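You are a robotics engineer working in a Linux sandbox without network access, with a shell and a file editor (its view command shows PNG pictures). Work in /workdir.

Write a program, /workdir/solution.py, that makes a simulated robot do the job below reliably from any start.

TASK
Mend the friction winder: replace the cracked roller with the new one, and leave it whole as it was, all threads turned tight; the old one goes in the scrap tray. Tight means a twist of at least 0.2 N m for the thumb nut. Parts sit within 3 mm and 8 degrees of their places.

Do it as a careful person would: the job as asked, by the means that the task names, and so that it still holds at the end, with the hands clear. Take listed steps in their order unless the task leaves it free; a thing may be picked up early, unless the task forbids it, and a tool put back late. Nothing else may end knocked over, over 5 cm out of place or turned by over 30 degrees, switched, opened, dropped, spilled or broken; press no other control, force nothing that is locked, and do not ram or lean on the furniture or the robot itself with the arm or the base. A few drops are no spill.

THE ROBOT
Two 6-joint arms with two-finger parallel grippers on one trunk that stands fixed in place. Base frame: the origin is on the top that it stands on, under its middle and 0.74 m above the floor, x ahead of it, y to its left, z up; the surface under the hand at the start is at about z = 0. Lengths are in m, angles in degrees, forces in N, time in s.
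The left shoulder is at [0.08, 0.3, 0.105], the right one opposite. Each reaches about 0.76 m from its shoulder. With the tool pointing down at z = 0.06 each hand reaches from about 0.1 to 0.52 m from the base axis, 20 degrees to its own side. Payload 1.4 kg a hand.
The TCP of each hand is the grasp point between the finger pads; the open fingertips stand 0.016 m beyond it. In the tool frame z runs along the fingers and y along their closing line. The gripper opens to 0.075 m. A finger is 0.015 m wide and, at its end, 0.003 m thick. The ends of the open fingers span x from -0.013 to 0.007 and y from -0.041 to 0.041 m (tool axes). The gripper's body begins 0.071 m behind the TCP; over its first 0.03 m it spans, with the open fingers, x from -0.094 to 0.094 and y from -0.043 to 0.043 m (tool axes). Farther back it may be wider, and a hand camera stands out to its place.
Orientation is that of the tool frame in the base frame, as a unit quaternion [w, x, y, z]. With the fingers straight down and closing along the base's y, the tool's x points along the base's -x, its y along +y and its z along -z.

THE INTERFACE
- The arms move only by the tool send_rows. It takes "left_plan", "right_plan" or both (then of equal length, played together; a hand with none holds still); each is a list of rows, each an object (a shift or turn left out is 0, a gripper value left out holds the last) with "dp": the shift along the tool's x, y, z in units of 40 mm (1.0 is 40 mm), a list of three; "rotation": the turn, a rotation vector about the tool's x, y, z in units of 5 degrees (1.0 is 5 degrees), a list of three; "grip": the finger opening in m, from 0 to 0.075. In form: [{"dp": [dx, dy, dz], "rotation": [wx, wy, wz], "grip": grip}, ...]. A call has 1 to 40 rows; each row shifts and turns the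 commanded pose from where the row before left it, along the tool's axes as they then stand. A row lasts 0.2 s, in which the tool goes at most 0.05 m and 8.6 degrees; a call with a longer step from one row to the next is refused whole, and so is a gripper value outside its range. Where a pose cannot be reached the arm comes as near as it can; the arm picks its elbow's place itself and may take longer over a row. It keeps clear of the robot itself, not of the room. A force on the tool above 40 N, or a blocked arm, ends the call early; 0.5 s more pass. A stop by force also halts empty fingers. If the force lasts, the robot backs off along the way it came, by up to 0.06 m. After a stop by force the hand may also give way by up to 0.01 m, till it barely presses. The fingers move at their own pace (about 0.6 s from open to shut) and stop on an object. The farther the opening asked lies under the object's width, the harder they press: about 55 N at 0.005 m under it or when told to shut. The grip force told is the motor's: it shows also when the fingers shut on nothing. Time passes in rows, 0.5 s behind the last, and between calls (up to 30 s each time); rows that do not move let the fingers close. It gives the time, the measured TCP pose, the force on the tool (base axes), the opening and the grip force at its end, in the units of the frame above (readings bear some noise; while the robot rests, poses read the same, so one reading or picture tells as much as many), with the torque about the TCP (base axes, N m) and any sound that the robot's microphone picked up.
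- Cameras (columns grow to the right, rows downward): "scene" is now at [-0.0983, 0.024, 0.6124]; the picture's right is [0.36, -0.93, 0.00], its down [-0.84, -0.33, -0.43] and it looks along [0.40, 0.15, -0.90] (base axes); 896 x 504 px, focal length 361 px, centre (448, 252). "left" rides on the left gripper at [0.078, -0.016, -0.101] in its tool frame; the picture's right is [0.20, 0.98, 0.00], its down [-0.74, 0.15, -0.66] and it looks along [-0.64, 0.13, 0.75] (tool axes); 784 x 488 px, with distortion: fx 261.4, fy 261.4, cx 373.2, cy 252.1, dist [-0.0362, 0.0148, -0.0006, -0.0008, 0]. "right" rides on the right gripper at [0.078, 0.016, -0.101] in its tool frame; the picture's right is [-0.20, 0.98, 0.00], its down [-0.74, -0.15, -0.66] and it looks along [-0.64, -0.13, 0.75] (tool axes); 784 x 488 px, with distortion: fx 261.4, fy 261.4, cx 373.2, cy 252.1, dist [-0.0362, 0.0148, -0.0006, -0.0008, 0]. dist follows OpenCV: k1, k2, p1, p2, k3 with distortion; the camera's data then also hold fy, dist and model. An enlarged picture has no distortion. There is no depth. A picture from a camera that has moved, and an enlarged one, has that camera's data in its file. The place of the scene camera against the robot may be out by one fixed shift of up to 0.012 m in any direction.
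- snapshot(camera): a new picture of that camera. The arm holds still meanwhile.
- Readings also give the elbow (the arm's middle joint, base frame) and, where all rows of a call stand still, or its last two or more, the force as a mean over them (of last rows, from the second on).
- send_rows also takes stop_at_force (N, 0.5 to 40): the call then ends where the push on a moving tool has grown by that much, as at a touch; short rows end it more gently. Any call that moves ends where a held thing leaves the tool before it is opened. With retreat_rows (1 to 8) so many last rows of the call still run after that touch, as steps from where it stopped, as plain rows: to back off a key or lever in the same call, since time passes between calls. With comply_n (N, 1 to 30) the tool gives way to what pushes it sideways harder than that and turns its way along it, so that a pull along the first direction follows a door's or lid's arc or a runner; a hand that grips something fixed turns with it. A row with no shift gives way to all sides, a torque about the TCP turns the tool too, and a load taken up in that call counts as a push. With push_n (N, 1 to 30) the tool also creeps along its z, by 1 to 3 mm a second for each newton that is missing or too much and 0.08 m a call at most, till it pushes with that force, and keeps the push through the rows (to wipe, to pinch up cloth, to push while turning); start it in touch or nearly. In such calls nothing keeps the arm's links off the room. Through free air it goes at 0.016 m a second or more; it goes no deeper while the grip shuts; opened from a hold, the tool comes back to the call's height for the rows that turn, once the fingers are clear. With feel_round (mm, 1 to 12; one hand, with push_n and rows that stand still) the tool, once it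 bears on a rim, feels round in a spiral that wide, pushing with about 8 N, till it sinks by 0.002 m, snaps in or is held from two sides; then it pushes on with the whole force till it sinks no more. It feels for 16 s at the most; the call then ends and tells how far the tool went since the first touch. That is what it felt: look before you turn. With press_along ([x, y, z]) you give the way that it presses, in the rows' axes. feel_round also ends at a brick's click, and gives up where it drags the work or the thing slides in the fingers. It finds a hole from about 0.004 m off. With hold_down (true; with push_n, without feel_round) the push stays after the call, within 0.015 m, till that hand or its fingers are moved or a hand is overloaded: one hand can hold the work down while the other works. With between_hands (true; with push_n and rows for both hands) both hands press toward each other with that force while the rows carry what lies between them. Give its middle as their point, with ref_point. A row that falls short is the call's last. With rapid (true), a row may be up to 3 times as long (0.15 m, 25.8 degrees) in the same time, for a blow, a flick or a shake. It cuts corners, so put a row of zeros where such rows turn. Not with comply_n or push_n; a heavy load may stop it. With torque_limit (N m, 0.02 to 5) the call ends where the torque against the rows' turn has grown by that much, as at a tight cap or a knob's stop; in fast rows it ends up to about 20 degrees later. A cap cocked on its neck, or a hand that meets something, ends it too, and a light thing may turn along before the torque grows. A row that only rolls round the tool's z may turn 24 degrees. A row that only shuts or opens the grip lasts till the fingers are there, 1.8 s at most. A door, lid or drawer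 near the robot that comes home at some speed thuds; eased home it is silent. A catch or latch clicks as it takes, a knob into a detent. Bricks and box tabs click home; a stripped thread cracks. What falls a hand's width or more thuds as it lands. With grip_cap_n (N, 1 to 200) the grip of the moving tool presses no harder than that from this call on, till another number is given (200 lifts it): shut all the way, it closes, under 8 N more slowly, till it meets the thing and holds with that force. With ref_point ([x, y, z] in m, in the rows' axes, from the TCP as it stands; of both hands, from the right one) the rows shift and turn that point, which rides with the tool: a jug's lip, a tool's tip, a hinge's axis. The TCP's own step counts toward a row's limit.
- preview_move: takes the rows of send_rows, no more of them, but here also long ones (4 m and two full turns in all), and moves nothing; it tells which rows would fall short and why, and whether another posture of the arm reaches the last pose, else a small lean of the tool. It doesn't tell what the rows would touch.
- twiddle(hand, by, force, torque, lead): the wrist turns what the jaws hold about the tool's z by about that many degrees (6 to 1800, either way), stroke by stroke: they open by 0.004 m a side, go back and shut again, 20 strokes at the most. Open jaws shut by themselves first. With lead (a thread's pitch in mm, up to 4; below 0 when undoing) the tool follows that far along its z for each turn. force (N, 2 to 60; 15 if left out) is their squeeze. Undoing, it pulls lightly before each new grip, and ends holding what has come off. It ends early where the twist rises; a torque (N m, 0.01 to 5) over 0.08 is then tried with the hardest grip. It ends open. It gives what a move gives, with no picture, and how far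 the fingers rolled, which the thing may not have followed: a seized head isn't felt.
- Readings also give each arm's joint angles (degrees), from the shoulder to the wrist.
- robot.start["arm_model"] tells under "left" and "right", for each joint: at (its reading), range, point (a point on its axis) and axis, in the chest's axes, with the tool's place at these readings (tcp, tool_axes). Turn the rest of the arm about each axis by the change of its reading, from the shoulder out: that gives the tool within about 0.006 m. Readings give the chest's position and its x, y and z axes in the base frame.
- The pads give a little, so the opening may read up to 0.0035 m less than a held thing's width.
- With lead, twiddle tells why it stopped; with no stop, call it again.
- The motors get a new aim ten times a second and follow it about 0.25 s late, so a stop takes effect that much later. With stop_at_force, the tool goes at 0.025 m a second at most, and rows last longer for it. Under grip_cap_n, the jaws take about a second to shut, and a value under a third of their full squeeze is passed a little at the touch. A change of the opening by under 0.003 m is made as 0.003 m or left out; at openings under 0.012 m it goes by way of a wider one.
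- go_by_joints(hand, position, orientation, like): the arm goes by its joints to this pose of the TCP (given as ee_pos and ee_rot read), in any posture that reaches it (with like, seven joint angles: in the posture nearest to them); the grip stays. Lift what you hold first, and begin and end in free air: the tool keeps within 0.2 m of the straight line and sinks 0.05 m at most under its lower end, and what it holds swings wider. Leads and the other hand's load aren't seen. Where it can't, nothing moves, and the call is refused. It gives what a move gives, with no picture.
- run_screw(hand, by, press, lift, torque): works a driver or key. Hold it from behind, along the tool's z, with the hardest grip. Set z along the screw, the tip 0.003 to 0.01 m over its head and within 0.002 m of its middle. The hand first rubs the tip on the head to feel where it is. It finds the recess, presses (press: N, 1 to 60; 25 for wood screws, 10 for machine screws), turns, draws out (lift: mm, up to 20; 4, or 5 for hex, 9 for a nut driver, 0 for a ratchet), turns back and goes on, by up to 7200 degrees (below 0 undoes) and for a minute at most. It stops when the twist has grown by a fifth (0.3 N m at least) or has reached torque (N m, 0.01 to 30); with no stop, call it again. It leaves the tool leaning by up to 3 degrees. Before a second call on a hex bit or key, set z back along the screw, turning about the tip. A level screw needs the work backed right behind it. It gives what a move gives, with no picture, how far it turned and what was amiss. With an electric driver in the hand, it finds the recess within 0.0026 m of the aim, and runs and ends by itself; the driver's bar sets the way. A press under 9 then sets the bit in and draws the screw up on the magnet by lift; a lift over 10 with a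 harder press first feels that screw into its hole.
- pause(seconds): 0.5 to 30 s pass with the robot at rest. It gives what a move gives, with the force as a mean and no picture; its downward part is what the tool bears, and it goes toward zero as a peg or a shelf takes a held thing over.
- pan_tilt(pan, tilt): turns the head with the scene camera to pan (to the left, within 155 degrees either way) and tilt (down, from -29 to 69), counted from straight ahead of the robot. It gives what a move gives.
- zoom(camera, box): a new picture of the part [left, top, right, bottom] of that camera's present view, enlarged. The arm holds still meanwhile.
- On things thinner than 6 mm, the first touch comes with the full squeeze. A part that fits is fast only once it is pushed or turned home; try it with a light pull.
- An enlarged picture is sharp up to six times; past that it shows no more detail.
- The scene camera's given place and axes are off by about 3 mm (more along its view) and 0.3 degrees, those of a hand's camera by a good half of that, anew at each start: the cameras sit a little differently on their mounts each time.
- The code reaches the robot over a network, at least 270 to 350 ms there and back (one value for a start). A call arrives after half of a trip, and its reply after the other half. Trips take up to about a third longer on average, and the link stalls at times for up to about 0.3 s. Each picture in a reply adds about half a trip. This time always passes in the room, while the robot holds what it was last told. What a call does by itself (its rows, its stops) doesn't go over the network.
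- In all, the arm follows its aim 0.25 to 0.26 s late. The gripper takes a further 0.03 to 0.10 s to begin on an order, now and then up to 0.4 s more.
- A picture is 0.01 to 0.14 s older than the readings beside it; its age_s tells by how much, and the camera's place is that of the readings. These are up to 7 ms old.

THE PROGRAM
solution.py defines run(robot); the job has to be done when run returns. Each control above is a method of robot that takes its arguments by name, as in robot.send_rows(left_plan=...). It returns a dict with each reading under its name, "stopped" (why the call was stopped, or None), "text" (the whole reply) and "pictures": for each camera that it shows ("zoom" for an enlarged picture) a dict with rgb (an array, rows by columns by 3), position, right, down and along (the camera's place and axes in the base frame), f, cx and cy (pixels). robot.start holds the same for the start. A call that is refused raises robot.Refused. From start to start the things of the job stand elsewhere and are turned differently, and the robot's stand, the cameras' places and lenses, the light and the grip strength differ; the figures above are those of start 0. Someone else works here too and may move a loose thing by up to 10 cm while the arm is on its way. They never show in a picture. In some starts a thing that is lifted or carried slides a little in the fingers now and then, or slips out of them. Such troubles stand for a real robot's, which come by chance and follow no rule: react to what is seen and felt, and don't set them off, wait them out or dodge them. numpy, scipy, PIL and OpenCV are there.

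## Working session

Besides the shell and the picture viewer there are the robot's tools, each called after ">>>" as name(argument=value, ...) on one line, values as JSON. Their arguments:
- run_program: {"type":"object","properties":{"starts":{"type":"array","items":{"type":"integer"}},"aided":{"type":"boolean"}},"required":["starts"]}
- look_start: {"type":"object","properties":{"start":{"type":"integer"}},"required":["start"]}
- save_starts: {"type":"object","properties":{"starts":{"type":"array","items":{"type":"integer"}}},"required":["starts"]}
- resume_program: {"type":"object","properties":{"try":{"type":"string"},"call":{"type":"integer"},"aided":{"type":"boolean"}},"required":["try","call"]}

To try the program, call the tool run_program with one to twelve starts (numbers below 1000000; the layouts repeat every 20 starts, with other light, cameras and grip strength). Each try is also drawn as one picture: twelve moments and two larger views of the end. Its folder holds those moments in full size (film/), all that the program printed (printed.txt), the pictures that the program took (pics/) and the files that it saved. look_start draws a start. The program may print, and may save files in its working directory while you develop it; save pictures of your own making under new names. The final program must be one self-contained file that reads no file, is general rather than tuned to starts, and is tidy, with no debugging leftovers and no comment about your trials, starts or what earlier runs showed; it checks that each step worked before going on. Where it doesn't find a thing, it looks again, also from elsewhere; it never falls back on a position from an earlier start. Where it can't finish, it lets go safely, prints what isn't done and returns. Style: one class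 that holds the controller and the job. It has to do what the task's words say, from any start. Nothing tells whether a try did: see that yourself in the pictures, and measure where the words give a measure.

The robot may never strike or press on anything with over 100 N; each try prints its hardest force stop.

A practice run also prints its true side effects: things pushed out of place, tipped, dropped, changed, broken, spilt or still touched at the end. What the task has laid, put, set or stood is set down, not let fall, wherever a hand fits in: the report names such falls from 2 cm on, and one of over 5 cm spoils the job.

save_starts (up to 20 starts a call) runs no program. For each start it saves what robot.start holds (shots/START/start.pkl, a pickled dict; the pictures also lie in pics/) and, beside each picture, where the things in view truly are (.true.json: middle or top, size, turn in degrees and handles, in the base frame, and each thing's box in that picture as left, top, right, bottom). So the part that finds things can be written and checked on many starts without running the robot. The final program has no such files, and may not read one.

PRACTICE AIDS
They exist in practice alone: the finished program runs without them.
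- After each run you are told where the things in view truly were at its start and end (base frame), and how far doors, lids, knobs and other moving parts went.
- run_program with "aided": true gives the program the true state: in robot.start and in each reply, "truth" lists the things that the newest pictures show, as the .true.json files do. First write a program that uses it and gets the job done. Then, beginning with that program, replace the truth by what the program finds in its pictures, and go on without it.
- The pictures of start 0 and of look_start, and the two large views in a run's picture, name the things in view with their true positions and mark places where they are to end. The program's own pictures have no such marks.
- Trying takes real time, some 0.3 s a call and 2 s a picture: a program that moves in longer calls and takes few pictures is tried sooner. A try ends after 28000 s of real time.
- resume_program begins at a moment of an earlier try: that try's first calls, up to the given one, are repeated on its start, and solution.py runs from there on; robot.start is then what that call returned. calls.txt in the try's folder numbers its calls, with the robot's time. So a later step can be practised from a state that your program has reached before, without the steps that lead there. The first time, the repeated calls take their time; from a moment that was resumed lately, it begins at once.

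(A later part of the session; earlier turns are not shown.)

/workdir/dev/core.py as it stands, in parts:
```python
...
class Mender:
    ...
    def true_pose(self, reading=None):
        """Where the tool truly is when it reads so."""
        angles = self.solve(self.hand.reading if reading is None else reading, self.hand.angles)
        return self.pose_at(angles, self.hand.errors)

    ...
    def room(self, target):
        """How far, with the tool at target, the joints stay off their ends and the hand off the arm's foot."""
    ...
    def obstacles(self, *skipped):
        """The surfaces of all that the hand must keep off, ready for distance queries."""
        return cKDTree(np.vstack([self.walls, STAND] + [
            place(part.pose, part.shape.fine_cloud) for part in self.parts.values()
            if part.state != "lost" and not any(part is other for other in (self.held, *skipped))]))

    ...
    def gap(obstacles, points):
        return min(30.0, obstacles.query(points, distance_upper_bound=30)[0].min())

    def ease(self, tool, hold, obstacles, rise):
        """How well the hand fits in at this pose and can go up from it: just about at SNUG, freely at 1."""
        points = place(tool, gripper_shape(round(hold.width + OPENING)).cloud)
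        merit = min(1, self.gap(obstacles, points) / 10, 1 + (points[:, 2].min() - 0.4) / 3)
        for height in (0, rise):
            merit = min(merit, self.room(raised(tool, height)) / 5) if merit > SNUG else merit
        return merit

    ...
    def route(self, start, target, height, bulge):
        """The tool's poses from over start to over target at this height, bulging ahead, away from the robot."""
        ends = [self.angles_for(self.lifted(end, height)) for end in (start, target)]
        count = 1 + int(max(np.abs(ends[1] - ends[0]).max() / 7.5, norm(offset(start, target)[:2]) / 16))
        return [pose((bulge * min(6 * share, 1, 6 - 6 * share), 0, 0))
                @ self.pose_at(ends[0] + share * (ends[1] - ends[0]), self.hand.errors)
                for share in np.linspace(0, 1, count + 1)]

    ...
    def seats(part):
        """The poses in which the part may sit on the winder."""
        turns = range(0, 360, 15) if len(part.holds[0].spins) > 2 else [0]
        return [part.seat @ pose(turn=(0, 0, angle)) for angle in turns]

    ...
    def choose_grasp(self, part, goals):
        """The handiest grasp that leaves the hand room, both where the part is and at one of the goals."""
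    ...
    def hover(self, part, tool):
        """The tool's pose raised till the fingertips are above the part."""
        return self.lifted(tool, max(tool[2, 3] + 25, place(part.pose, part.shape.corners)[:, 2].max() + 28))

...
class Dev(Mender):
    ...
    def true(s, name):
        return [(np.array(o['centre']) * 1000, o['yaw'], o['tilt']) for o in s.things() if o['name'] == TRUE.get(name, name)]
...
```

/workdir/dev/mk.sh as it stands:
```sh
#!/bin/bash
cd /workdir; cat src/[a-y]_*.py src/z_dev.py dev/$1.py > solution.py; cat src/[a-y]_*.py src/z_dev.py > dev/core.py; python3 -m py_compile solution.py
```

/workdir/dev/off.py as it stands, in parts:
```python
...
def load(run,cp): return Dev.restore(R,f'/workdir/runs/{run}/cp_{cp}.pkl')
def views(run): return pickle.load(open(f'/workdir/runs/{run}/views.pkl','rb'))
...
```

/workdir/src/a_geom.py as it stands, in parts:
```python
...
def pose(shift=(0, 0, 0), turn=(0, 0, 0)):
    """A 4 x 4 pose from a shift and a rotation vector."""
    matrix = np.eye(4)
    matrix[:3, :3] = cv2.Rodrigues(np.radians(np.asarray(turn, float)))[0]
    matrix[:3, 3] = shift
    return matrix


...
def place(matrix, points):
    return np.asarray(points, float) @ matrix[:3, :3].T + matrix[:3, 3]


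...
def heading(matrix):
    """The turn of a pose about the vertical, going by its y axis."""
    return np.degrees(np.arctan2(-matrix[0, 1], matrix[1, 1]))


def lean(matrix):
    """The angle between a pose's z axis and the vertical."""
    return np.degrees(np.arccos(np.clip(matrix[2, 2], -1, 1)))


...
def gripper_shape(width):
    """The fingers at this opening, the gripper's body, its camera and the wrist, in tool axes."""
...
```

```bash
cd /workdir; grep -v '^      \.' runs/034_start106/log.txt | sed -n '/unscrew cone-end/,$p' | grep -n -E 'MISHAP|seek|spot|identify|->|find_tray|fit |park|set_down' | cut -c1-220 | tail -80; cat runs/034_start106/printed.txt
```

```text
24: set_down cone-end nut
28:park bar
35: set_down bar
45: find_tray True True v59 [ 252. -108.] 27
46: find_tray True True v60 [ 253. -109.] 27
48: set_down cracked roller
50:  spot cracked roller
52:   find_tray False False v63 [0. 0.] 0
53:   identify cracked roller
54:   -> v64 merit 1.21 score 0.92 ['13(l30) 0.33/0.93', '0(l0) 0.92/0.93', '17(l30) 0.31/0.93', '15(l30) 0.29/0.92']  59s
55: find_tray True True v65 [ 253. -110.] 26
57:fit new roller
59:  seek new roller
61:   find_tray False False v67 [0. 0.] 0
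62:   spot new roller
64:    find_tray False True v70 [281. 581.] 175
65:    identify new roller
66:    -> v71 merit 1.35 score 0.95 ['13(l30) 0.20/0.95', '0(l0) 0.95/0.95', '14(l30) 0.21/0.95', '17(l30) 0.42/0.58']  42s
79:fit bar
93:fit cone-end nut
101:MISHAP the cone-end nut has left the fingers
104:fit cone-end nut
106:  seek cone-end nut
108:   find_tray False True v91 [490. 203.] 87
110:   find_tray False False v94 [490. 203.] 87
112:   find_tray False False v96 [490. 203.] 87
114:   find_tray False True v98 [490. 192.] 87
116:   find_tray False False v100 [490. 192.] 87
117:MISHAP the cone-end nut wasn't found
120:fit cone-end nut
122:  seek cone-end nut
124:   find_tray False True v103 [490. 201.] 87
126:   find_tray False False v106 [490. 201.] 87
128:   find_tray False False v108 [490. 201.] 87
130:   find_tray False True v110 [490. 191.] 87
132:   find_tray False False v112 [490. 191.] 87
133:MISHAP the cone-end nut wasn't found
136:fit cone-end nut
138:  seek cone-end nut
140:   find_tray False True v115 [490. 202.] 87
142:   find_tray False False v118 [490. 202.] 87
144:   find_tray False False v120 [490. 202.] 87
146:   find_tray False True v122 [490. 192.] 87
148:   find_tray False False v124 [490. 192.] 87
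149:MISHAP the cone-end nut wasn't found
152:fit cone-end nut
154:  seek cone-end nut
156:   find_tray False True v127 [490. 203.] 87
157:   spot cone-end nut
159:    find_tray False False v130 [490. 203.] 87
160:    identify cone-end nut
161:    -> v131 merit 0.76 score 0.58 ['1(l180) 0.58/0.57', '7(l52) 0.46/0.51', '6(l52) 0.38/0.49', '0(l0) 0.49/0.43']  20s
166:  park cone-end nut
169:   set_down cone-end nut
171:    spot cone-end nut
173:     find_tray False False v138 [490. 203.] 87
175:MISHAP there is no clear way for the hand
178:fit cone-end nut
181:MISHAP there is no clear way for the hand
184:fit cone-end nut
187:MISHAP there is no clear way for the hand
190:fit cone-end nut
195:MISHAP the cone-end nut isn't where it was
Mishap: the cone-end nut has left the fingers.
Mishap: the cone-end nut wasn't found.
Mishap: the cone-end nut wasn't found.
Mishap: the cone-end nut wasn't found.
Mishap: there is no clear way for the hand.
Mishap: there is no clear way for the hand.
Mishap: there is no clear way for the hand.
Mishap: the cone-end nut isn't where it was.
Giving up, as the same step failed again and again. Not done: fit the cone-end nut, fit the crank-end nut, fit the crank, fit the cone
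```

```bash
cd /workdir; sed -n '/^scrap/,/^fit new/p' runs/034_start114/log.txt | cut -c1-230 | head -120; cat runs/034_start114/printed.txt
```

```text
scrap cracked roller
 reach_for cracked roller
      . 330 t672 n31 [  1.8 -43.2  67.8] y-89.6 l0.7 lag [-1.9 -0.2 -3.7  0.2  0.6 -0.4] Fz 2 Tz -0.02 w50.4 
  take_bearings True a v56 0.84 n755 [-1.5 -1.7  0.2 -0.6 -0.   0.4] 
      . 332 t675 n3 [ -0.4 -41.5  47.2] y-90.1 l0.1 lag [ 0.4 -1.8 -0.2 -0.1 -0.   0.1] Fz 2 Tz 0.00 w50.4 
      . 333 t676 n3 [  0.9 -44.   40.2] y-90.1 l0.2 lag [-0.9  0.7 -1.2  0.2 -0.1  0.1] Fz 1 Tz 0.00 w50.4 
      . 334 t677 n1 [  0.4 -44.2  39.2] y-89.9 l0.2 lag [-0.4  0.9 -0.2  0.2 -0.1 -0.1] Fz 1 Tz -0.01 w50.4 
      . 335 t679 n1 [ -0.8 -42.7  37.4] y-89.9 l0.2 lag [ 0.9 -0.6  1.6 -0.1 -0.1 -0.1] Fz 1 Tz 0.00 w50.4 
      . 336 t680 n1 [ -0.9 -41.9  37.8] y-89.9 l0.3 lag [ 1.  -1.4  1.2 -0.2 -0.2 -0.1] Fz -1 Tz 0.02 w50.4 
      . 337 t681 n1 [  0.2 -43.7  39.4] y-89.9 l0.1 lag [-0.2  0.4 -0.4  0.  -0.1 -0.1] Fz -2 Tz -0.02 w50.4 
      . 338 t683 n2 [  0.5 -44.1  39.1] y-90.1 l0.1 lag [-0.3  0.4  0.3  0.   0.2  0.2] Fz 2 Tz -0.03 w34.9 
 draw_off cracked roller
      . 339 t684 n2 [  0.2 -44.   42.1] y-90.1 l0.2 lag [-0.2 -0.1  2.  -0.2 -0.1  0. ] Fz -1 Tz 0.00 w34.9 
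      . 340 t685 n2 [ -0.2 -43.5  45.2] y-90.1 l0.5 lag [ 0.3 -0.6  3.9 -0.5 -0.2  0. ] Fz -2 Tz 0.00 w34.9 
      . 341 t687 n2 [  0.1 -44.4  49.2] y-90.3 l0.4 lag [-0.   0.3  4.9 -0.4  0.1  0.2] Fz -0 Tz 0.00 w34.9 
      . 342 t688 n2 [ -0.7 -43.8  53.8] y-90.3 l0.5 lag [ 0.8 -0.2  5.3 -0.5  0.   0.2] Fz -1 Tz 0.01 w34.9 
      . 343 t689 n2 [ -0.5 -44.2  59.2] y-90.3 l0.5 lag [ 0.6  0.1  4.9 -0.5  0.   0.2] Fz -2 Tz 0.01 w34.9 
      . 344 t691 n2 [ -0.6 -44.3  63.7] y-90.3 l0.5 lag [ 0.7  0.3  5.4 -0.5  0.   0.2] Fz -1 Tz -0.04 w34.9 
      . 345 t692 n2 [ -0.2 -43.9  69. ] y-90.3 l0.5 lag [ 0.3 -0.2  5.1 -0.5  0.   0.2] Fz -2 Tz 0.02 w34.9 
      . 346 t693 n2 [ -0.6 -43.7  74. ] y-90.3 l0.5 lag [ 0.7 -0.4  5.1 -0.5  0.   0.2] Fz -1 Tz 0.01 w34.9 
      . 347 t694 n2 [ -0.9 -44.6  79.5] y-90.3 l0.5 lag [ 1.   0.6  4.6 -0.5 -0.   0.2] Fz -3 Tz 0.00 w34.9 
      . 348 t696 n2 [  0.1 -43.9  84.1] y-90.3 l0.5 lag [-0.  -0.2  5.  -0.5 -0.   0.2] Fz -2 Tz 0.03 w34.9 
      . 349 t697 n2 [ -0.3 -43.8  88. ] y-90.3 l0.5 lag [ 0.3 -0.2  6.1 -0.5 -0.   0.2] Fz 0 Tz 0.03 w34.9 
      . 350 t699 n3 [ -0.3 -44.8  95.4] y-90.3 l0.3 lag [ 0.3  0.7  3.7 -0.2  0.1  0.2] Fz -1 Tz -0.05 w34.9 
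      . 351 t700 n1 [ -0.3 -45.4  93.5] y-90.3 l0.3 lag [0.1 0.6 1.9 0.1 0.1 0.1] Fz 1 Tz 0.00 w34.9 
  take_bearings True a v57 0.82 n551 [ 0.3  0.  -0.3 -0.   0.  -0. ] 
 check_grasp  a v58 0.78 n151 [-0.2  0.   0.  -0.1  0.1  0. ] 
      . 354 t706 n15 [  22.9 -238.    97.4] y-64.3 l29.1 lag [ 0.6 -2.4  2.7 -0.9 -0.1  0.1] Fz 2 Tz 0.03 w34.9 
 find_tray True True v59 [ 298. -201.] 36
      . 356 t708 n3 [  23.6 -250.5   73.3] y-64.5 l29.9 lag [ 0.4  1.6  1.7 -0.1 -0.  -0. ] Fz 3 Tz 0.02 w34.9 
 find_tray True True v60 [ 300. -203.] 36
 check_grasp  a v61 0.84 n151 [ 0.  -0.   0.  -0.1  0.1  0. ] 
      . 359 t711 n1 [  24.7 -246.7   71.4] y-64.4 l25.4 lag [-0.7  0.3 -1.4  0.3  0.2 -0.1] Fz -3 Tz 0.04 w34.9 
 set_down cracked roller
      . 360 t712 n4 [  22.8 -246.    40.8] y-64.5 l24.7 lag [ 1.2 -0.3  2.  -0.3 -0.1  0.1] Fz -0 Tz -0.01 w34.9 
  lower
      . 361 t714 n3 [  24.9 -247.1   42. ] y-64.3 l25.2 lag [-1.   0.7 -5.2  0.2  0.2 -0.1] Fz 1 Tz 0.04 w34.9 
MISHAP something lies where the cracked roller was to go
recover
      . 362 t716 n4 [  28.8 -250.5   82.6] y-62.9 l29.7 lag [-3.8  3.5  4.5 -0.5 -0.4 -1.4] Fz 2 Tz 0.00 w34.9 
      . 363 t722 n24 [  0.5  59.7 169. ] y-32.0 l5.4 lag [-0.5  0.3  1.   0.4  0.2  0.1] Fz 0 Tz -0.02 w34.9 
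 take_bearings True a v62 0.84 n1140 [-0.6  1.1 -0.2  0.1 -0.1 -0.2] 
scrap cracked roller
 check_grasp  a v63 0.86 n150 [-0.2  0.   0.2 -0.  -0.1  0. ] 
      . 366 t729 n24 [  29.  -247.7  103. ] y-63.8 l30.3 lag [-2.7 -3.5 -2.9  0.3  0.  -0.6] Fz -3 Tz 0.06 w34.9 
 find_tray True True v64 [ 301. -205.] 36
      . 368 t732 n4 [  25.6 -255.1   72.1] y-64.5 l29.4 lag [ 1.6  1.7  2.9 -0.5 -0.3  0. ] Fz 3 Tz 0.01 w34.9 
 find_tray True True v65 [ 298. -203.] 36
 check_grasp  a v66 0.83 n150 [ 0.1 -0.  -0.1 -0.   0.2 -0. ] 
      . 371 t734 n1 [  22.2 -247.1   73.7] y-64.7 l26.0 lag [-0.1  1.1 -3.8  0.9  0.5  0.1] Fz 1 Tz 0.04 w34.9 
 set_down cracked roller
      . 372 t736 n4 [  21.3 -243.3   37.2] y-64.6 l23.8 lag [ 0.9 -2.5  5.7 -1.1 -0.5 -0. ] Fz 1 Tz 0.01 w34.9 
      . 373 t737 n2 [  22.2 -245.7   39.8] y-64.7 l24.8 lag [-0.1 -0.2  1.  -0.2 -0.1  0.1] Fz 1 Tz -0.02 w34.9 
  lower
      . 374 t738 n2 [  22.2 -245.9   35.9] y-64.9 l24.8 lag [-0.1  0.  -0.1 -0.1 -0.1  0.3] Fz 0 Tz -0.01 w34.9 
      . 375 t740 n2 [  22.6 -245.9   35.7] y-64.8 l25.3 lag [-0.5 -0.1 -3.9  0.3  0.   0.2] Fz 2 Tz -0.02 w34.9 
      . 376 t741 n2 [  22.2 -245.9   35. ] y-64.8 l25.5 lag [-0.2 -0.1 -7.2  0.5  0.2  0.2] Fz 4 Tz 0.01 w34.9 
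      . 377 t742 n2 [  22.7 -246.4   36. ] y-64.7 l25.9 lag [-0.5  0.4 -1.1  0.4  0.1 -0.1] Fz 2 Tz -0.02 w34.9 
      . 378 t744 n2 [  22.2 -246.    35.3] y-64.9 l25.9 lag [-0.   0.1 -0.4  0.3  0.2  0. ] Fz -0 Tz -0.02 w50.0 
      . 379 t746 n4 [  23.  -246.6   71.1] y-64.7 l26.9 lag [-0.9  0.5 -5.7  0.9  0.3 -0.1] Fz -4 Tz 0.02 w50.0 
  spot cracked roller
      . 380 t750 n14 [-50.9 -93.5 112.7] y-65.0 l0.4 lag [-0.3  2.   1.7 -0.3 -0.1  0.4] Fz 0 Tz -0.03 w74.9 
   take_bearings True a v67 0.81 n734 [-0.3 -0.6  0.9 -0.1  0.2 -0.2] 
   find_tray False True v68 [499. 100.] 180
   identify cracked roller
   -> v69 merit 0.33 score 0.35 ['4(l90) 0.21/0.35', '10(l90) 0.15/0.28', '5(l90) 0.08/0.28', '17(l30) 0.08/0.27']  60s
 find_tray True True v70 [ 294. -198.] 36
CHECKPOINT 07 384
fit new roller
Mishap: something lies where the cracked roller was to go.
Mishap: the cone-end nut isn't where it was.
The winder is mended.
```

```bash
cd /workdir; cat dev/off.py; cat dev/o8.py; cat dev/sum.py; python3 - <<'E'
import json,glob,numpy as np
for s in range(20):
    fs=glob.glob(f'shots/{s}/**/*scene*.true.json',recursive=True)
    if not fs: continue
    t=json.load(open(fs[0])); t=t['things'] if isinstance(t,dict) else t
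    out=[]
    for o in t:
        if 'tray' in o['name'] or o['name']=='winder base':
            c=np.array(o['centre'])*1000; out.append('%s %s r%.0f'%(o['name'],c[:2].round(),np.hypot(c[0]-60,c[1]-300)))
    print(s,out)
E
```

```text
from core import *
class R: start={}; Refused=Exception
def load(run,cp): return Dev.restore(R,f'/workdir/runs/{run}/cp_{cp}.pkl')
def views(run): return pickle.load(open(f'/workdir/runs/{run}/views.pkl','rb'))
def view_of(run,V,i):
    d=V[i]; rgb=cv2.imread(f'/workdir/runs/{run}/v{i:03d}.png')[:,:,::-1]
    v=SimpleNamespace(**d); v.rgb=rgb; v.maps={}; v.smooth=cv2.GaussianBlur(rgb.astype(np.float32),(0,0),0.8)
    v.gripper=[] if d['camera']=='scene' else [SimpleNamespace(shape=gripper_shape(round(d['width'])),pose=d['tool'],margin=-0.8)]
    return v
import sys,glob; sys.path.insert(0,'dev')
from off import *
def fake(m):
    def send(c,grip=None,**k):
        m.hand.command=m.hand.reading=m.hand.aim=c[-1]; m.hand.angles=m.solve(c[-1]); m.hand.push=0
        if grip is not None: m.hand.width=grip
        m.top=max(x[2,3] for x in c)
    m.send=send
for d in sorted(glob.glob('runs/029*'))+sorted(glob.glob('runs/024*')):
    m=load(d[5:],'01' if '029' in d else 'cal'); fake(m); t0=time.time(); out=[]
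    try:
        for n in ('cone','crank','crank-end nut','cone-end nut','bar'):
            p=m.parts[n]; g=m.choose_grasp(p,()) if p.shape is not NUT else m.grasp_of(p.hold,0)
            m.send([m.command_for(raised(p.pose@g,p.rise+8))],p.hold.width); p.in_hand=inv(g); m.held=p; p.state='held'
            m.pick=m.check_grasp=lambda *a:None
            def down(p,goal): p.pose=goal; p.state='loose'; m.held=None
            m.set_down=down; Mender.park(m,p)
            out.append('%s r%.0f h%.0f e%.1f'%((inv(m.winder)@p.pose)[:2,3].round().astype(int),norm(m.reach(p.pose)),m.top,m.ease(p.pose@g,p.hold,m.obstacles(p),30)))
        for n in ('bar','cone-end nut','crank-end nut','crank','cone'):
            p=m.parts[n]; g=m.choose_grasp(p,m.seats(p)); out.append('%d/%.0f/%.0f'%(m.handy(p,p.hold,inv(g)),180-lean(g),place(inv(g),p.hold.contact)[1])); p.pose=p.seat
    except RuntimeError as e: out.append(str(e))
    print(d[9:],m.winder[:2,3].round(),' | '.join(out),'%.0fs'%(time.time()-t0),flush=True)
import sys,re,glob,numpy as np
for d in sorted(glob.glob('runs/%s_*'%sys.argv[1])):
    L=open(d+'/log.txt').read().split('\n'); out=[]; cur=''; pull=None
    for i,l in enumerate(L):
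        s=l.strip()
        if re.match(r'(park|fit|scrap) ',s): cur=s
        m=re.match(r'draw_off (cone$|crank$)',s)
        if m:
            F=[]
            for x in L[i+1:]:
                if not x.startswith('      .'): break
                F.append(float(re.search(r'Fz (\S+)',x).group(1)))
            out.append('%s pull %d'%(m.group(1),-min(F)))
        if s.startswith('check_grasp'):
            fits=re.findall(r'([as]) v(\d+) (\S+) n\d+ \[([^\]]*)\]',s); best=max(fits,key=lambda f:float(f[2])); c=np.array(best[3].split(),float)
            e=re.search(r'err \[([^\]]*)\]',s); e=np.array(e.group(1).split(),float) if e else np.zeros(3)
            if float(best[2])<0.55 or np.abs(c).max()>3 or (np.abs(e).max()>3 and 'crank' != cur.split(' ',1)[1]): out.append('[%s] grasp v%s %s %s err %s'%(cur,best[1],best[2],c,e))
        if s.startswith('locate') and ('False' in s or np.abs(np.array(re.search(r'\[([^\]]*)\]',s).group(1).split(),float)).max()>4): out.append(s[:110])
        if s.startswith('take_bearings False') and len(sys.argv)>2: out.append('[%s] %s'%(cur,s[:60]))
        if s.startswith('MISHAP'): out.append('[%s] %s'%(cur,s))
        if s.startswith('feel'): out.append('[%s] feel'%cur)
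        m=re.search(r"\['(.*)'\]",s)
        if m and not re.search('torque grew|out of reach',s): out.append('[%s] %s'%(cur,m.group(1)[:80]))
    o=[]
    for x in out:
        if not o or o[-1]!=x: o.append(x)
    print(d[5:],'; '.join(o))
0 ['winder base [270. 140.] r264', 'spares tray [205. 355.] r155', 'scrap tray [ 236. -122.] r457']
1 ['winder base [270. 190.] r237', 'spares tray [199. 416.] r181', 'scrap tray [267. -75.] r428']
2 ['spares tray [236. 369.] r189', 'winder base [270. 140.] r264', 'scrap tray [ 279. -128.] r481']
3 ['spares tray [212. 363.] r165', 'winder base [220. 140.] r226', 'scrap tray [ 217. -115.] r444']
4 ['winder base [270. 190.] r237', 'spares tray [211. 433.] r201', 'scrap tray [193. -40.] r365']
5 ['spares tray [221. 350.] r169', 'winder base [270. 140.] r264', 'scrap tray [190. -70.] r392']
6 ['winder base [270. 140.] r264', 'spares tray [198. 372.] r156', 'scrap tray [ 252. -106.] r449']
7 ['spares tray [292. 359.] r239', 'winder base [270. 140.] r264', 'scrap tray [272. -99.] r452']
8 ['spares tray [206. 351.] r155', 'winder base [220. 140.] r226', 'scrap tray [ 198. -114.] r436']
9 ['spares tray [208. 363.] r161', 'winder base [220. 140.] r226', 'scrap tray [ 207. -133.] r457']
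10 ['winder base [270. 190.] r237', 'spares tray [216. 415.] r194', 'scrap tray [285. -76.] r438']
11 ['winder base [270. 140.] r264', 'spares tray [200. 394.] r169', 'scrap tray [ 191. -100.] r421']
12 ['spares tray [222. 361.] r173', 'winder base [270. 140.] r264', 'scrap tray [ 275. -125.] r476']
13 ['spares tray [228. 384.] r188', 'winder base [270. 140.] r264', 'scrap tray [ 233. -109.] r444']
14 ['spares tray [276. 262.] r219', 'scrap tray [ 287. -201.] r550', 'winder base [270.  40.] r334']
15 ['winder base [220. 190.] r194', 'spares tray [188. 425.] r179', 'scrap tray [178. -35.] r355']
16 ['spares tray [186. 366.] r142', 'winder base [220. 140.] r226', 'scrap tray [ 157. -132.] r443']
17 ['spares tray [268. 359.] r216', 'winder base [270. 140.] r264', 'scrap tray [ 238. -109.] r446']
18 ['spares tray [225. 382.] r184', 'winder base [220. 140.] r226', 'scrap tray [ 188. -128.] r447']
19 ['winder base [270. 140.] r264', 'spares tray [205. 350.] r153', 'scrap tray [ 265. -100.] r449']
```

```bash
cd /workdir; sed -n '/has left the fingers/,/^fit crank-end/p' runs/034_start117/log.txt | cut -c1-200 | head -90
```

```text
MISHAP the cone-end nut has left the fingers
recover
      . 452 t861 n4 [ -83.9 -146.6  135. ] y-70.7 l3.4 lag [-0.3  0.   3.5 -0.4 -0.2 -0.2] Fz -2 Tz -0.03 w0.0 
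      . 453 t865 n17 [ -0.1  60.4 172.3] y-15.9 l5.4 lag [ 0.1 -0.4 -2.2  0.3  0.2  0.1] Fz 0 Tz -0.04 w50.5 
 take_bearings True a v90 0.91 n1397 [ 0.5  0.  -0.2 -0.1  0.3 -0.5] 
fit cone-end nut
 fetch cone-end nut
  seek cone-end nut
      . 455 t870 n14 [-106.3  -89.6  190. ] y-67.9 l10.0 lag [-0.  -1.8  0.1  0.2 -0.3 -0.4] Fz -1 Tz 0.02 w74.5 
   take_bearings True a v91 0.92 n1030 [-1.3 -0.2  0.8  0.   0.1  0.2] 
   find_tray False True v92 [486. 204.] 87
   spot cone-end nut
      . 458 t874 n9 [ -71.2 -153.5  113.4] y-66.8 l0.2 lag [ 0.2  2.8 -3.3  0.1  0.1  0.4] Fz 2 Tz 0.01 w74.5 
    take_bearings True a v93 0.91 n672 [ 0.2  1.8 -1.   0.1 -0.  -0.2] 
    find_tray False False v94 [486. 204.] 87
    identify cone-end nut
    -> v95 merit 0.92 score 0.50 ['1(l180) 0.50/0.39', '3(l52) 0.31/0.45', '14(l90) 0.23/0.40', '15(l90) 0.21/0.39']  21s
  reach_for cone-end nut
      . 462 t902 n18 [ -63.3 -164.8   46.7] y-149.4 l39.9 lag [ 1.2 -2.2  0.1 -0.2  0.2 -0.3] Fz 2 Tz -0.02 w39.5 
   take_bearings False a v96 0.86 n107 [-0.4  0.7  0.4  0.2 -0.2 -0.2] 
   locate cone-end nut True s v97 0.44 n118 [ 2.2 -0.3 -2.   0.2 -0.2 -0. ] 
      . 465 t905 n3 [ -60.5 -168.2   25.2] y-149.9 l39.9 lag [ 0.4  1.  -0.6 -0.1 -0.2  0.1] Fz 2 Tz -0.05 w39.5 
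      . 466 t906 n3 [ -59.7 -167.1   17.4] y-149.8 l40.0 lag [-0.4 -0.1 -0.7  0.1 -0.1  0. ] Fz 3 Tz 0.04 w39.5 
      . 467 t908 n2 [ -59.4 -167.6   17.4] y-149.7 l39.9 lag [-0.3  0.5  0.   0.1  0.1 -0. ] Fz 1 Tz 0.01 w24.7 
      . 468 t909 n2 [ -59.5 -166.5   24.6] y-149.8 l40.0 lag [ 0.3 -1.1  7.6 -0.7 -0.6  0. ] Fz -2 Tz -0.01 w24.7 
  check_grasp  a v98 0.62 n25 [ 0.  -0.1  0.   0.  -0.1 -0. ] s v98 0.64 n25 [ 0.1 -0.1 -0.1 -0.1 -0.3  0.1] 
  park cone-end nut
   check_grasp  a v99 0.60 n25 [ 0. -0.  0.  0. -0. -0.] s v99 0.62 n25 [ 0.1 -0.1 -0.2  0.1 -0.2 -0. ] 
      . 471 t937 n32 [-166.3 -206.    43. ] y44.3 l38.1 lag [-2.9 -1.2 -4.2  0.7  0.5  0.1] Fz 1 Tz -0.03 w24.7 
   check_grasp  a v100 0.53 n108 [-0.1 -0.   0.7 -0.   1.6  0. ] s v100 0.51 n107 [-1.8  0.3  3.  -0.2 -0.4  0.1] 
   set_down cone-end nut
      . 473 t939 n2 [-170.4 -206.2   32. ] y44.6 l36.2 lag [ 1.  -1.   0.6 -0.   0.1 -0. ] Fz 2 Tz -0.05 w24.7 
    lower
      . 474 t940 n3 [-170.  -207.6   26.7] y44.5 l36.3 lag [ 0.7  0.4  1.4 -0.2 -0.1  0. ] Fz -0 Tz 0.01 w24.7 
      . 475 t942 n2 [-169.3 -210.2   25.6] y44.5 l36.5 lag [-0.2  3.1 -1.4  0.5  0.2  0. ] Fz 0 Tz -0.04 w24.7 
      . 476 t943 n2 [-169.1 -212.2   25.1] y44.3 l36.9 lag [-0.5  5.1 -4.9  1.   0.3  0.2] Fz 2 Tz 0.03 w24.7 
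      . 477 t944 n2 [-169.7 -213.3   25.5] y44.3 l37.0 lag [ 0.5  1.1 -0.4  0.  -0.   0.1] Fz 0 Tz -0.05 w24.7 
      . 478 t946 n2 [-170.1 -213.4   25.6] y44.3 l37.1 lag [ 0.9  1.3 -0.4  0.2 -0.1  0. ] Fz 0 Tz -0.06 w39.9 
      . 479 t947 n4 [-171.5 -215.6   51.6] y44.3 l37.0 lag [ 1.3  2.1  2.9 -0.3 -0.1 -0. ] Fz -0 Tz -0.02 w39.9 
    spot cone-end nut
      . 480 t954 n19 [ -84.5 -173.6  111.5] y-69.7 l0.6 lag [-1.8  2.6 -1.3  0.6 -0.2 -0.3] Fz 0 Tz 0.02 w74.9 
     take_bearings True a v101 0.87 n588 [ 0.8 -1.4 -0.9  0.1 -0.1  0.3] 
     find_tray False False v102 [486. 204.] 87
     identify cone-end nut
     -> v103 merit 0.97 score 0.75 ['6(l52) 0.36/0.76', '7(l52) 0.29/0.76', '9(l52) 0.29/0.75', '0(l0) 0.75/0.74']  19s
  reach_for cone-end nut
MISHAP there is no clear way for the hand
recover
      . 484 t985 n4 [ -82.9 -173.8  155.4] y-69.3 l10.2 lag [-0.   0.   0.2 -0.2 -0.1 -0.2] Fz 3 Tz 0.00 w74.9 
      . 485 t990 n18 [ -0.1  59.9 170.4] y-16.1 l5.0 lag [ 0.1  0.1 -0.4  0.2 -0.1  0.3] Fz -0 Tz 0.01 w49.8 
 take_bearings True a v104 0.92 n1398 [-0.   0.1  0.7 -0.2  0.1 -0.3] 
fit cone-end nut
 fetch cone-end nut
  reach_for cone-end nut
      . 487 t1016 n35 [-161.1 -194.6   44.7] y-99.6 l0.6 lag [-1.  -1.8  0.1 -0.3  0.2 -0.3] Fz 1 Tz 0.03 w39.9 
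   take_bearings False a v105 0.84 n61 [-0.7  0.7 -0.3 -0.1  0.   0.2] 
   locate cone-end nut True s v106 0.68 n105 [ 1.3 -1.5 -0.   0.1  0.4  0. ] 
      . 490 t1019 n3 [-160.6 -200.8   30.4] y-99.6 l0.3 lag [-0.3  2.9 -2.3  0.4  0.1 -0.2] Fz 1 Tz 0.05 w39.9 
      . 491 t1020 n3 [-161.5 -197.7   18.4] y-100.0 l0.3 lag [ 0.6 -0.2  1.5 -0.  -0.1  0.2] Fz 0 Tz 0.01 w39.9 
      . 492 t1022 n1 [-161.7 -197.3   18.6] y-100.0 l0.4 lag [ 0.8 -0.6  1.3 -0.1 -0.2  0.1] Fz -1 Tz 0.02 w39.9 
      . 493 t1022 n1 [-161.  -197.3   18.7] y-99.9 l0.3 lag [ 0.2 -0.6  1.2 -0.  -0.1  0.1] Fz 0 Tz 0.00 w39.9 
      . 494 t1024 n2 [-160.9 -197.1   18.9] y-99.9 l0.3 lag [-0.1 -0.2 -0.2 -0.  -0.   0. ] Fz -1 Tz 0.02 w24.7 
      . 495 t1025 n2 [-160.3 -196.    29.2] y-100.0 l0.9 lag [-0.6 -1.   4.5 -0.7 -0.1  0.1] Fz -2 Tz 0.00 w24.7 
  check_grasp  a v107 0.54 n96 [ 0.  -0.  -0.5 -0.1  0.3  0. ] s v107 0.54 n96 [ 0.3 -0.  -0.7 -0.3  0.5  0. ] 
 screw_on cone-end nut
  line_up cone-end nut
      . 497 t1046 n33 [  -1.4 -102.5   87.9] y44.8 l0.5 lag [ 0.8  0.2 -3.6  0.3  0.1  0.2] Fz 0 Tz -0.01 w24.7 
   take_bearings True a v108 0.90 n964 [-0.2 -1.   0.  -0.   0.1 -0.1] 
   check_grasp  a v109 0.71 n96 [ 0.1 -0.  -0.2 -0.1  0.1  0. ] s v109 0.70 n98 [ 0.2 -0.  -0.3 -0.1  0.1  0. ] 
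      . 500 t1049 n3 [  -0.2 -102.7   80.7] y45.0 l0.6 lag [-0.4  0.5 -2.5  0.2  0.1 -0.1] Fz 0 Tz -0.08 w24.7 
      . 501 t1050 n1 [  -1.2 -101.7   77.6] y45.1 l0.4 lag [ 0.6 -0.5  0.5  0.1 -0.  -0.1] Fz 1 Tz -0.02 w24.7 
      . 502 t1051 n1 [  -2.1 -102.2   76.6] y45.1 l0.2 lag [ 1.5 -0.   1.4 -0.1 -0.3 -0.1] Fz -2 Tz -0.09 w24.7 
      . 503 t1052 n1 [   0.1 -102.2   77.9] y45.2 l0.4 lag [-0.7 -0.   0.2  0.  -0.1 -0.2] Fz -2 Tz 0.01 w24.7 
      . 504 t1054 n1 [   0.2 -102.1   78.1] y45.1 l0.7 lag [-0.8 -0.1 -0.  -0.2  0.2 -0.1] Fz 0 Tz 0.01 w24.7 
  lower
      . 505 t1055 n3 [   0.8 -102.1   75.3] y45.1 l0.8 lag [-1.3 -0.2 -1.1 -0.   0.3 -0.1] Fz 3 Tz 0.00 w24.7 
      . 506 t1056 n2 [   0.8 -102.1   75.2] y45.2 l0.9 lag [-1.3 -0.2 -5.   0.1  0.5 -0.2] Fz 4 Tz 0.01 w24.7 
      . 507 t1057 n2 [   0.5 -102.5   75.3] y44.9 l1.4 lag [-1.1  0.3 -8.9  0.8  0.8  0.1] Fz 6 Tz 0.02 w24.7 
  feel
      . 508 t1060 n7 [  -0.6 -101.5   75. ] y46.2 l0.8 lag [-0.9  0.  -6.6  0.2  0.3  0.3] Fz 6 Tz 0.02 w24.7 
      . 509 t1062 n7 [   1.9 -102.6   75.4] y44.9 l1.1 lag [-2.3 -1.  -6.9  0.7  0.5 -0.3] Fz 4 Tz 0.09 w24.7 
      . 510 t1064 n7 [   0.9 -101.5   75.1] y43.7 l0.9 lag [-0.5  0.6 -6.5  0.5  0.3 -0.1] Fz 4 Tz 0.02 w24.7 
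      . 511 t1066 n7 [  -0.5 -101.4   75.1] y45.6 l0.5 lag [-1.8 -1.1 -6.6  0.3 -0.   0.1] Fz 6 Tz -0.02 w24.7 
      . 512 t1069 n7 [   2.6 -102.9   74.8] y46.1 l0.9 lag [-1.4 -0.4 -6.2  0.5  0.3  0.1] Fz 6 Tz 0.01 w24.7 
      . 513 t1071 n7 [   0.  -100.1   75.1] y44.0 l0.7 lag [-1.2  0.  -6.5  0.3  0.2 -0.1] Fz 8 Tz 0.05 w24.7 
      . 514 t1073 n7 [  -0.2 -102.2   74.9] y44.0 l1.0 lag [-1.4 -2.1 -6.3  0.5  0.4  0. ] Fz 6 Tz 0.00 w24.7 
      . 515 t1076 n7 [   2.8 -100.1   74.9] y45.7 l0.8 lag [-1.  -1.3 -6.4  0.4  0.2  0.6] Fz 6 Tz 0.00 w24.7 
      . 516 t1078 n8 [ -1.2 -98.5  75.1] y45.5 l0.5 lag [-1.6 -2.7 -6.6  0.3 -0.   0. ] Fz 6 Tz -0.02 w24.7 
      . 517 t1080 n8 [   1.1 -103.3   74.9] y43.6 l1.0 lag [-0.5 -1.3 -6.3  0.6  0.3 -0.1] Fz 6 Tz -0.03 w24.7 
      . 518 t1083 n7 [  0.3 -99.5  74.8] y44.2 l0.7 lag [ 0.  -0.1 -6.3  0.5  0.   0.6] Fz 7 Tz 0.02 w24.7 
```

```bash
cd /workdir; dev/mk.sh y6; ls runs/034_start117/cp_*; cat > /tmp/t1.py <<'E'
import sys; sys.path.insert(0,'dev')
from off import *
run='034_start117'; V=views(run); m=load(run,'09')
d=V[103]
for n,(st,p,ih) in d['parts'].items(): m.parts[n].state=st; m.parts[n].pose=p
p=m.parts['cone-end nut']; p.pose=d['best'][2]; p.state='loose'
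m.hand.reading=m.hand.command=d['reading']; m.hand.angles=d['angles']; m.hand.width=75
g=m.choose_grasp(p,m.seats(p)); tool=p.pose@g; ob=m.obstacles(p)
print(p.pose[:3,3], heading(tool), 180-lean(tool), m.ease(tool,p.hold,ob,15))
hv=m.hover(p,tool); st=m.true_pose()
ob=m.obstacles()
for nm,t in (('start',st),('hover',hv)):
  for w in (75,40):
    pts=place(t,gripper_shape(w).cloud); dd,ii=ob.query(pts); k=dd.argmin(); print(nm,w,dd[k],gripper_shape(w).cloud[k],ob.data[ii[k]], m.room(t))
pts=np.vstack([gripper_shape(w).cloud[::2] for w in (75,40)])
for rise,b in ((0,0),(0,30),(0,60),(80,30)):
    path=m.route(st,hv,max(st[2,3],hv[2,3])+rise,b)
    print(rise,b,[(round(m.gap(ob,place(t,pts))),round(m.room(t))) for t in path])
E
python3 /tmp/t1.py
```

```text
runs/034_start117/cp_00.pkl
runs/034_start117/cp_01.pkl
runs/034_start117/cp_02.pkl
runs/034_start117/cp_03.pkl
runs/034_start117/cp_04.pkl
runs/034_start117/cp_05.pkl
runs/034_start117/cp_06.pkl
runs/034_start117/cp_07.pkl
runs/034_start117/cp_08.pkl
runs/034_start117/cp_09.pkl
runs/034_start117/cp_10.pkl
runs/034_start117/cp_11.pkl
runs/034_start117/cp_12.pkl
runs/034_start117/cp_13.pkl
runs/034_start117/cp_14.pkl
[104.45 -55.62   0.42] 35.160516520216966 0.24609610878232502 0.7606888176545514
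start 75 61.66183926973898 [  89.4   -40.   -110.98] [ 57.58  15.28 223.8 ] 3.7325105947921458
start 40 61.66183926973898 [  89.4   -40.   -110.98] [ 57.58  15.28 223.8 ] 3.7325105947921458
hover 75 2.308825741270302 [  4.37  68.04 -64.78] [ 59.65  -2.23 108.04] 7.541446776724072
hover 40 7.019334780015079 [  4.71  60.   -83.45] [ 58.63  -8.66 128.04] 7.541446776724072
0 0 [(30, 4), (30, 4), (23, 4), (5, 5), (1, 5), (0, 5), (1, 6), (1, 6), (1, 6), (2, 7), (3, 7), (2, 7), (1, 8), (2, 8), (9, 9), (3, 8)]
0 30 [(30, 4), (30, 3), (30, 3), (30, 3), (19, 4), (10, 4), (7, 4), (5, 5), (1, 5), (1, 6), (2, 6), (2, 7), (2, 7), (3, 8), (10, 8), (3, 8)]
0 60 [(30, 4), (30, 3), (30, 1), (30, 1), (30, 2), (30, 2), (30, 3), (30, 3), (30, 4), (24, 4), (16, 5), (13, 5), (14, 6), (14, 7), (15, 8), (3, 8)]
80 30 [(30, 5), (30, 5), (30, 4), (30, 4), (18, 4), (2, 4), (1, 4), (1, 3), (1, 3), (1, 3), (1, 3), (1, 3), (1, 3), (0, 3), (1, 4), (1, 4)]
```

```bash
cd /workdir; cp -r src src_ctx7; python3 dev/o8.py > /tmp/o8_before.txt 2>&1; cat /tmp/o8_before.txt | cut -c1-250
```

```text
start65 [262. 146.] [-122  -44] r214 h140 e1.0 | [102  27] r330 h115 e1.0 | [ 32 167] r234 h93 e1.0 | [102 -71] r379 h96 e1.0 | [ 74 237] r288 h99 e1.0 | 1/0/0 | 1/0/0 | 1/0/0 | 1/15/-0 | 1/0/0 18s
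start66 [266. 147.] [-126  -44] r214 h141 e1.0 | [ 15 165] r220 h109 e1.0 | [ 71 165] r276 h93 e1.0 | [ -98 -114] r289 h95 e1.0 | [-127 -226] r388 h108 e1.0 | 1/0/0 | 1/0/0 | 1/0/0 | 1/15/-0 | 1/0/0 18s
start68 [215. 147.] [120 -74] r357 h144 e1.0 | [107  24] r292 h120 e1.0 | [ 80 164] r234 h97 e1.0 | [-104  -87] r246 h195 e1.0 | [163  66] r329 h113 e1.0 | 1/0/0 | 1/0/-0 | 1/0/0 | 1/15/-0 | 1/0/-0 22s
start69 [230. 132.] [-132  -44] r215 h140 e1.0 | [106  27] r310 h116 e1.0 | [ 77 167] r248 h95 e1.0 | [ -48 -170] r359 h95 e1.0 | [134 -71] r387 h106 e1.0 | 1/0/0 | 1/0/-0 | 1/0/0 | 1/15/-0 | 1/0/0 18s
start72 [278. 136.] [-124  -47] r232 h143 e1.0 | [ 30 162] r248 h112 e1.0 | [ 86 162] r304 h136 e1.0 | [ -69 -160] r357 h99 e1.0 | [-181 -215] r382 h111 e1.0 | 1/0/0 | 1/0/0 | 1/0/0 | 1/15/-0 | 1/0/0 20s
start73 [270. 144.] [-130  -43] r214 h141 e1.0 | [122  14] r361 h115 e1.0 | [ 10 168] r220 h93 e1.0 | [-101 -112] r289 h96 e1.0 | [136 -70] r413 h107 e1.0 | 1/0/0 | 1/0/0 | 1/0/0 | 1/15/-0 | 1/0/0 18s
start77 [265. 132.] [-124  -44] r227 h142 e1.0 | [-97  26] r179 h120 e1.0 | [ 84 251] r302 h135 e1.0 | [ -96 -142] r328 h97 e1.0 | [ 114 -127] r435 h110 e1.0 | 1/0/0 | 1/0/0 | 1/0/0 | 1/15/-0 | 1/0/0 20s
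start79 [270. 140.] [-130  -38] r213 h140 e1.0 | [108  31] r343 h113 e1.0 | [ 25 172] r234 h92 e1.0 | [ -60 -164] r357 h95 e1.0 | [150  87] r367 h103 e1.0 | 1/0/0 | 1/0/-0 | 1/0/0 | 1/15/-0 | 1/0/0 20s
start41 [265. 191.] [127 -75] r379 h138 e1.0 | [99 37] r312 h111 e1.0 | [ 15 177] r230 h90 e1.0 | [ -69 -159] r300 h90 e1.0 | [-125  -89] r213 h97 e1.0 | 1/0/0 | 1/0/0 | 1/0/0 | 1/15/-0 | 1/0/-0 24s
start42 [280. 135.] [-126  -47] r232 h138 e1.0 | [98 37] r343 h115 e1.0 | [ 57 163] r276 h92 e1.0 | [ -42 -173] r382 h92 e1.0 | [-168 -215] r383 h103 e1.0 | 1/0/0 | 1/0/-0 | 1/0/0 | 1/15/-0 | 1/0/0 19s
start43 [218. 147.] [-120  -60] r215 h137 e1.0 | [104  26] r292 h114 e1.0 | [ 74 166] r234 h93 e1.0 | [ -77 -158] r320 h93 e1.0 | [130 166] r290 h98 e1.0 | 1/0/0 | 1/0/0 | 1/0/0 | 1/15/-0 | 1/0/0 19s
start44 [275. 199.] [-121  -97] r219 h133 e1.0 | [103  43] r323 h101 e1.0 | [  6 169] r230 h87 e1.0 | [  33 -167] r365 h91 e1.0 | [145 -27] r382 h101 e1.0 | 1/0/0 | 1/0/0 | 1/0/0 | 1/15/-0 | 1/0/-0 21s
start45 [264. 131.] [-124  -43] r227 h139 e1.0 | [100  26] r336 h114 e1.0 | [ 30 167] r234 h93 e1.0 | [100 -72] r388 h95 e1.0 | [ 72 222] r282 h99 e1.0 | 1/0/0 | 1/0/0 | 1/0/0 | 1/15/-0 | 1/0/0 23s
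start47 [279. 141.] [-124  -39] r219 h137 e1.0 | [99 31] r343 h113 e1.0 | [ 99 143] r318 h91 e1.0 | [ -96 -137] r320 h93 e1.0 | [155  87] r381 h100 e1.0 | 1/0/0 | 1/0/0 | 1/0/0 | 1/15/-0 | 1/0/0 21s
start49 [223. 149.] [-125  -61] r216 h136 e1.0 | [99 23] r292 h112 e1.0 | [ 86 149] r248 h90 e1.0 | [  29 -173] r377 h95 e1.0 | [141 -61] r371 h103 e1.0 | 1/0/0 | 1/0/0 | 1/0/0 | 1/15/-0 | 1/0/0 14s
start50 [266. 183.] [-126  -82] r214 h136 e1.0 | [98 31] r316 h104 e1.0 | [ 14 171] r227 h91 e1.0 | [ -13 -165] r341 h91 e1.0 | [ 83 227] r310 h99 e1.0 | 1/0/0 | 1/0/-0 | 1/0/0 | 1/15/-0 | 1/0/0 18s
start54 [260.  39.] [-120  -48] r320 h136 e1.0 | [104  35] r379 h112 e1.0 | [ 77 161] r293 h91 e1.0 | [-148 -118] r384 h93 e1.0 | [-105  134] r159 h110 e1.0 | 1/0/0 | 1/0/0 | 1/0/0 | 1/15/-0 | 1/0/0 11s
start55 [229. 187.] [121 -72] r343 h140 e1.0 | [107  27] r289 h112 e1.0 | [ 65 167] r240 h93 e1.0 | [  79 -155] r365 h96 e1.0 | [163  68] r335 h108 e1.0 | 1/0/0 | 1/0/0 | 1/0/0 | 1/15/-0 | 1/0/0 22s
start56 [226. 140.] [-128  -51] r215 h138 e1.0 | [ 69 158] r234 h146 e1.0 | [ 97 228] r271 h126 e1.0 | [  -2 -164] r363 h94 e1.0 | [  96 -178] r428 h242 e1.0 | 1/0/0 | 1/0/0 | 1/0/-0 | 1/15/-0 | 1/0/0 24s
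start58 [210. 135.] [-126  -47] r213 h139 e1.0 | [98 37] r279 h109 e1.0 | [ 70 163] r220 h95 e1.0 | [ -71 -159] r334 h94 e1.0 | [140 -19] r344 h103 e1.0 | 1/0/0 | 1/0/0 | 1/0/0 | 1/15/-0 | 1/0/0 13s
```

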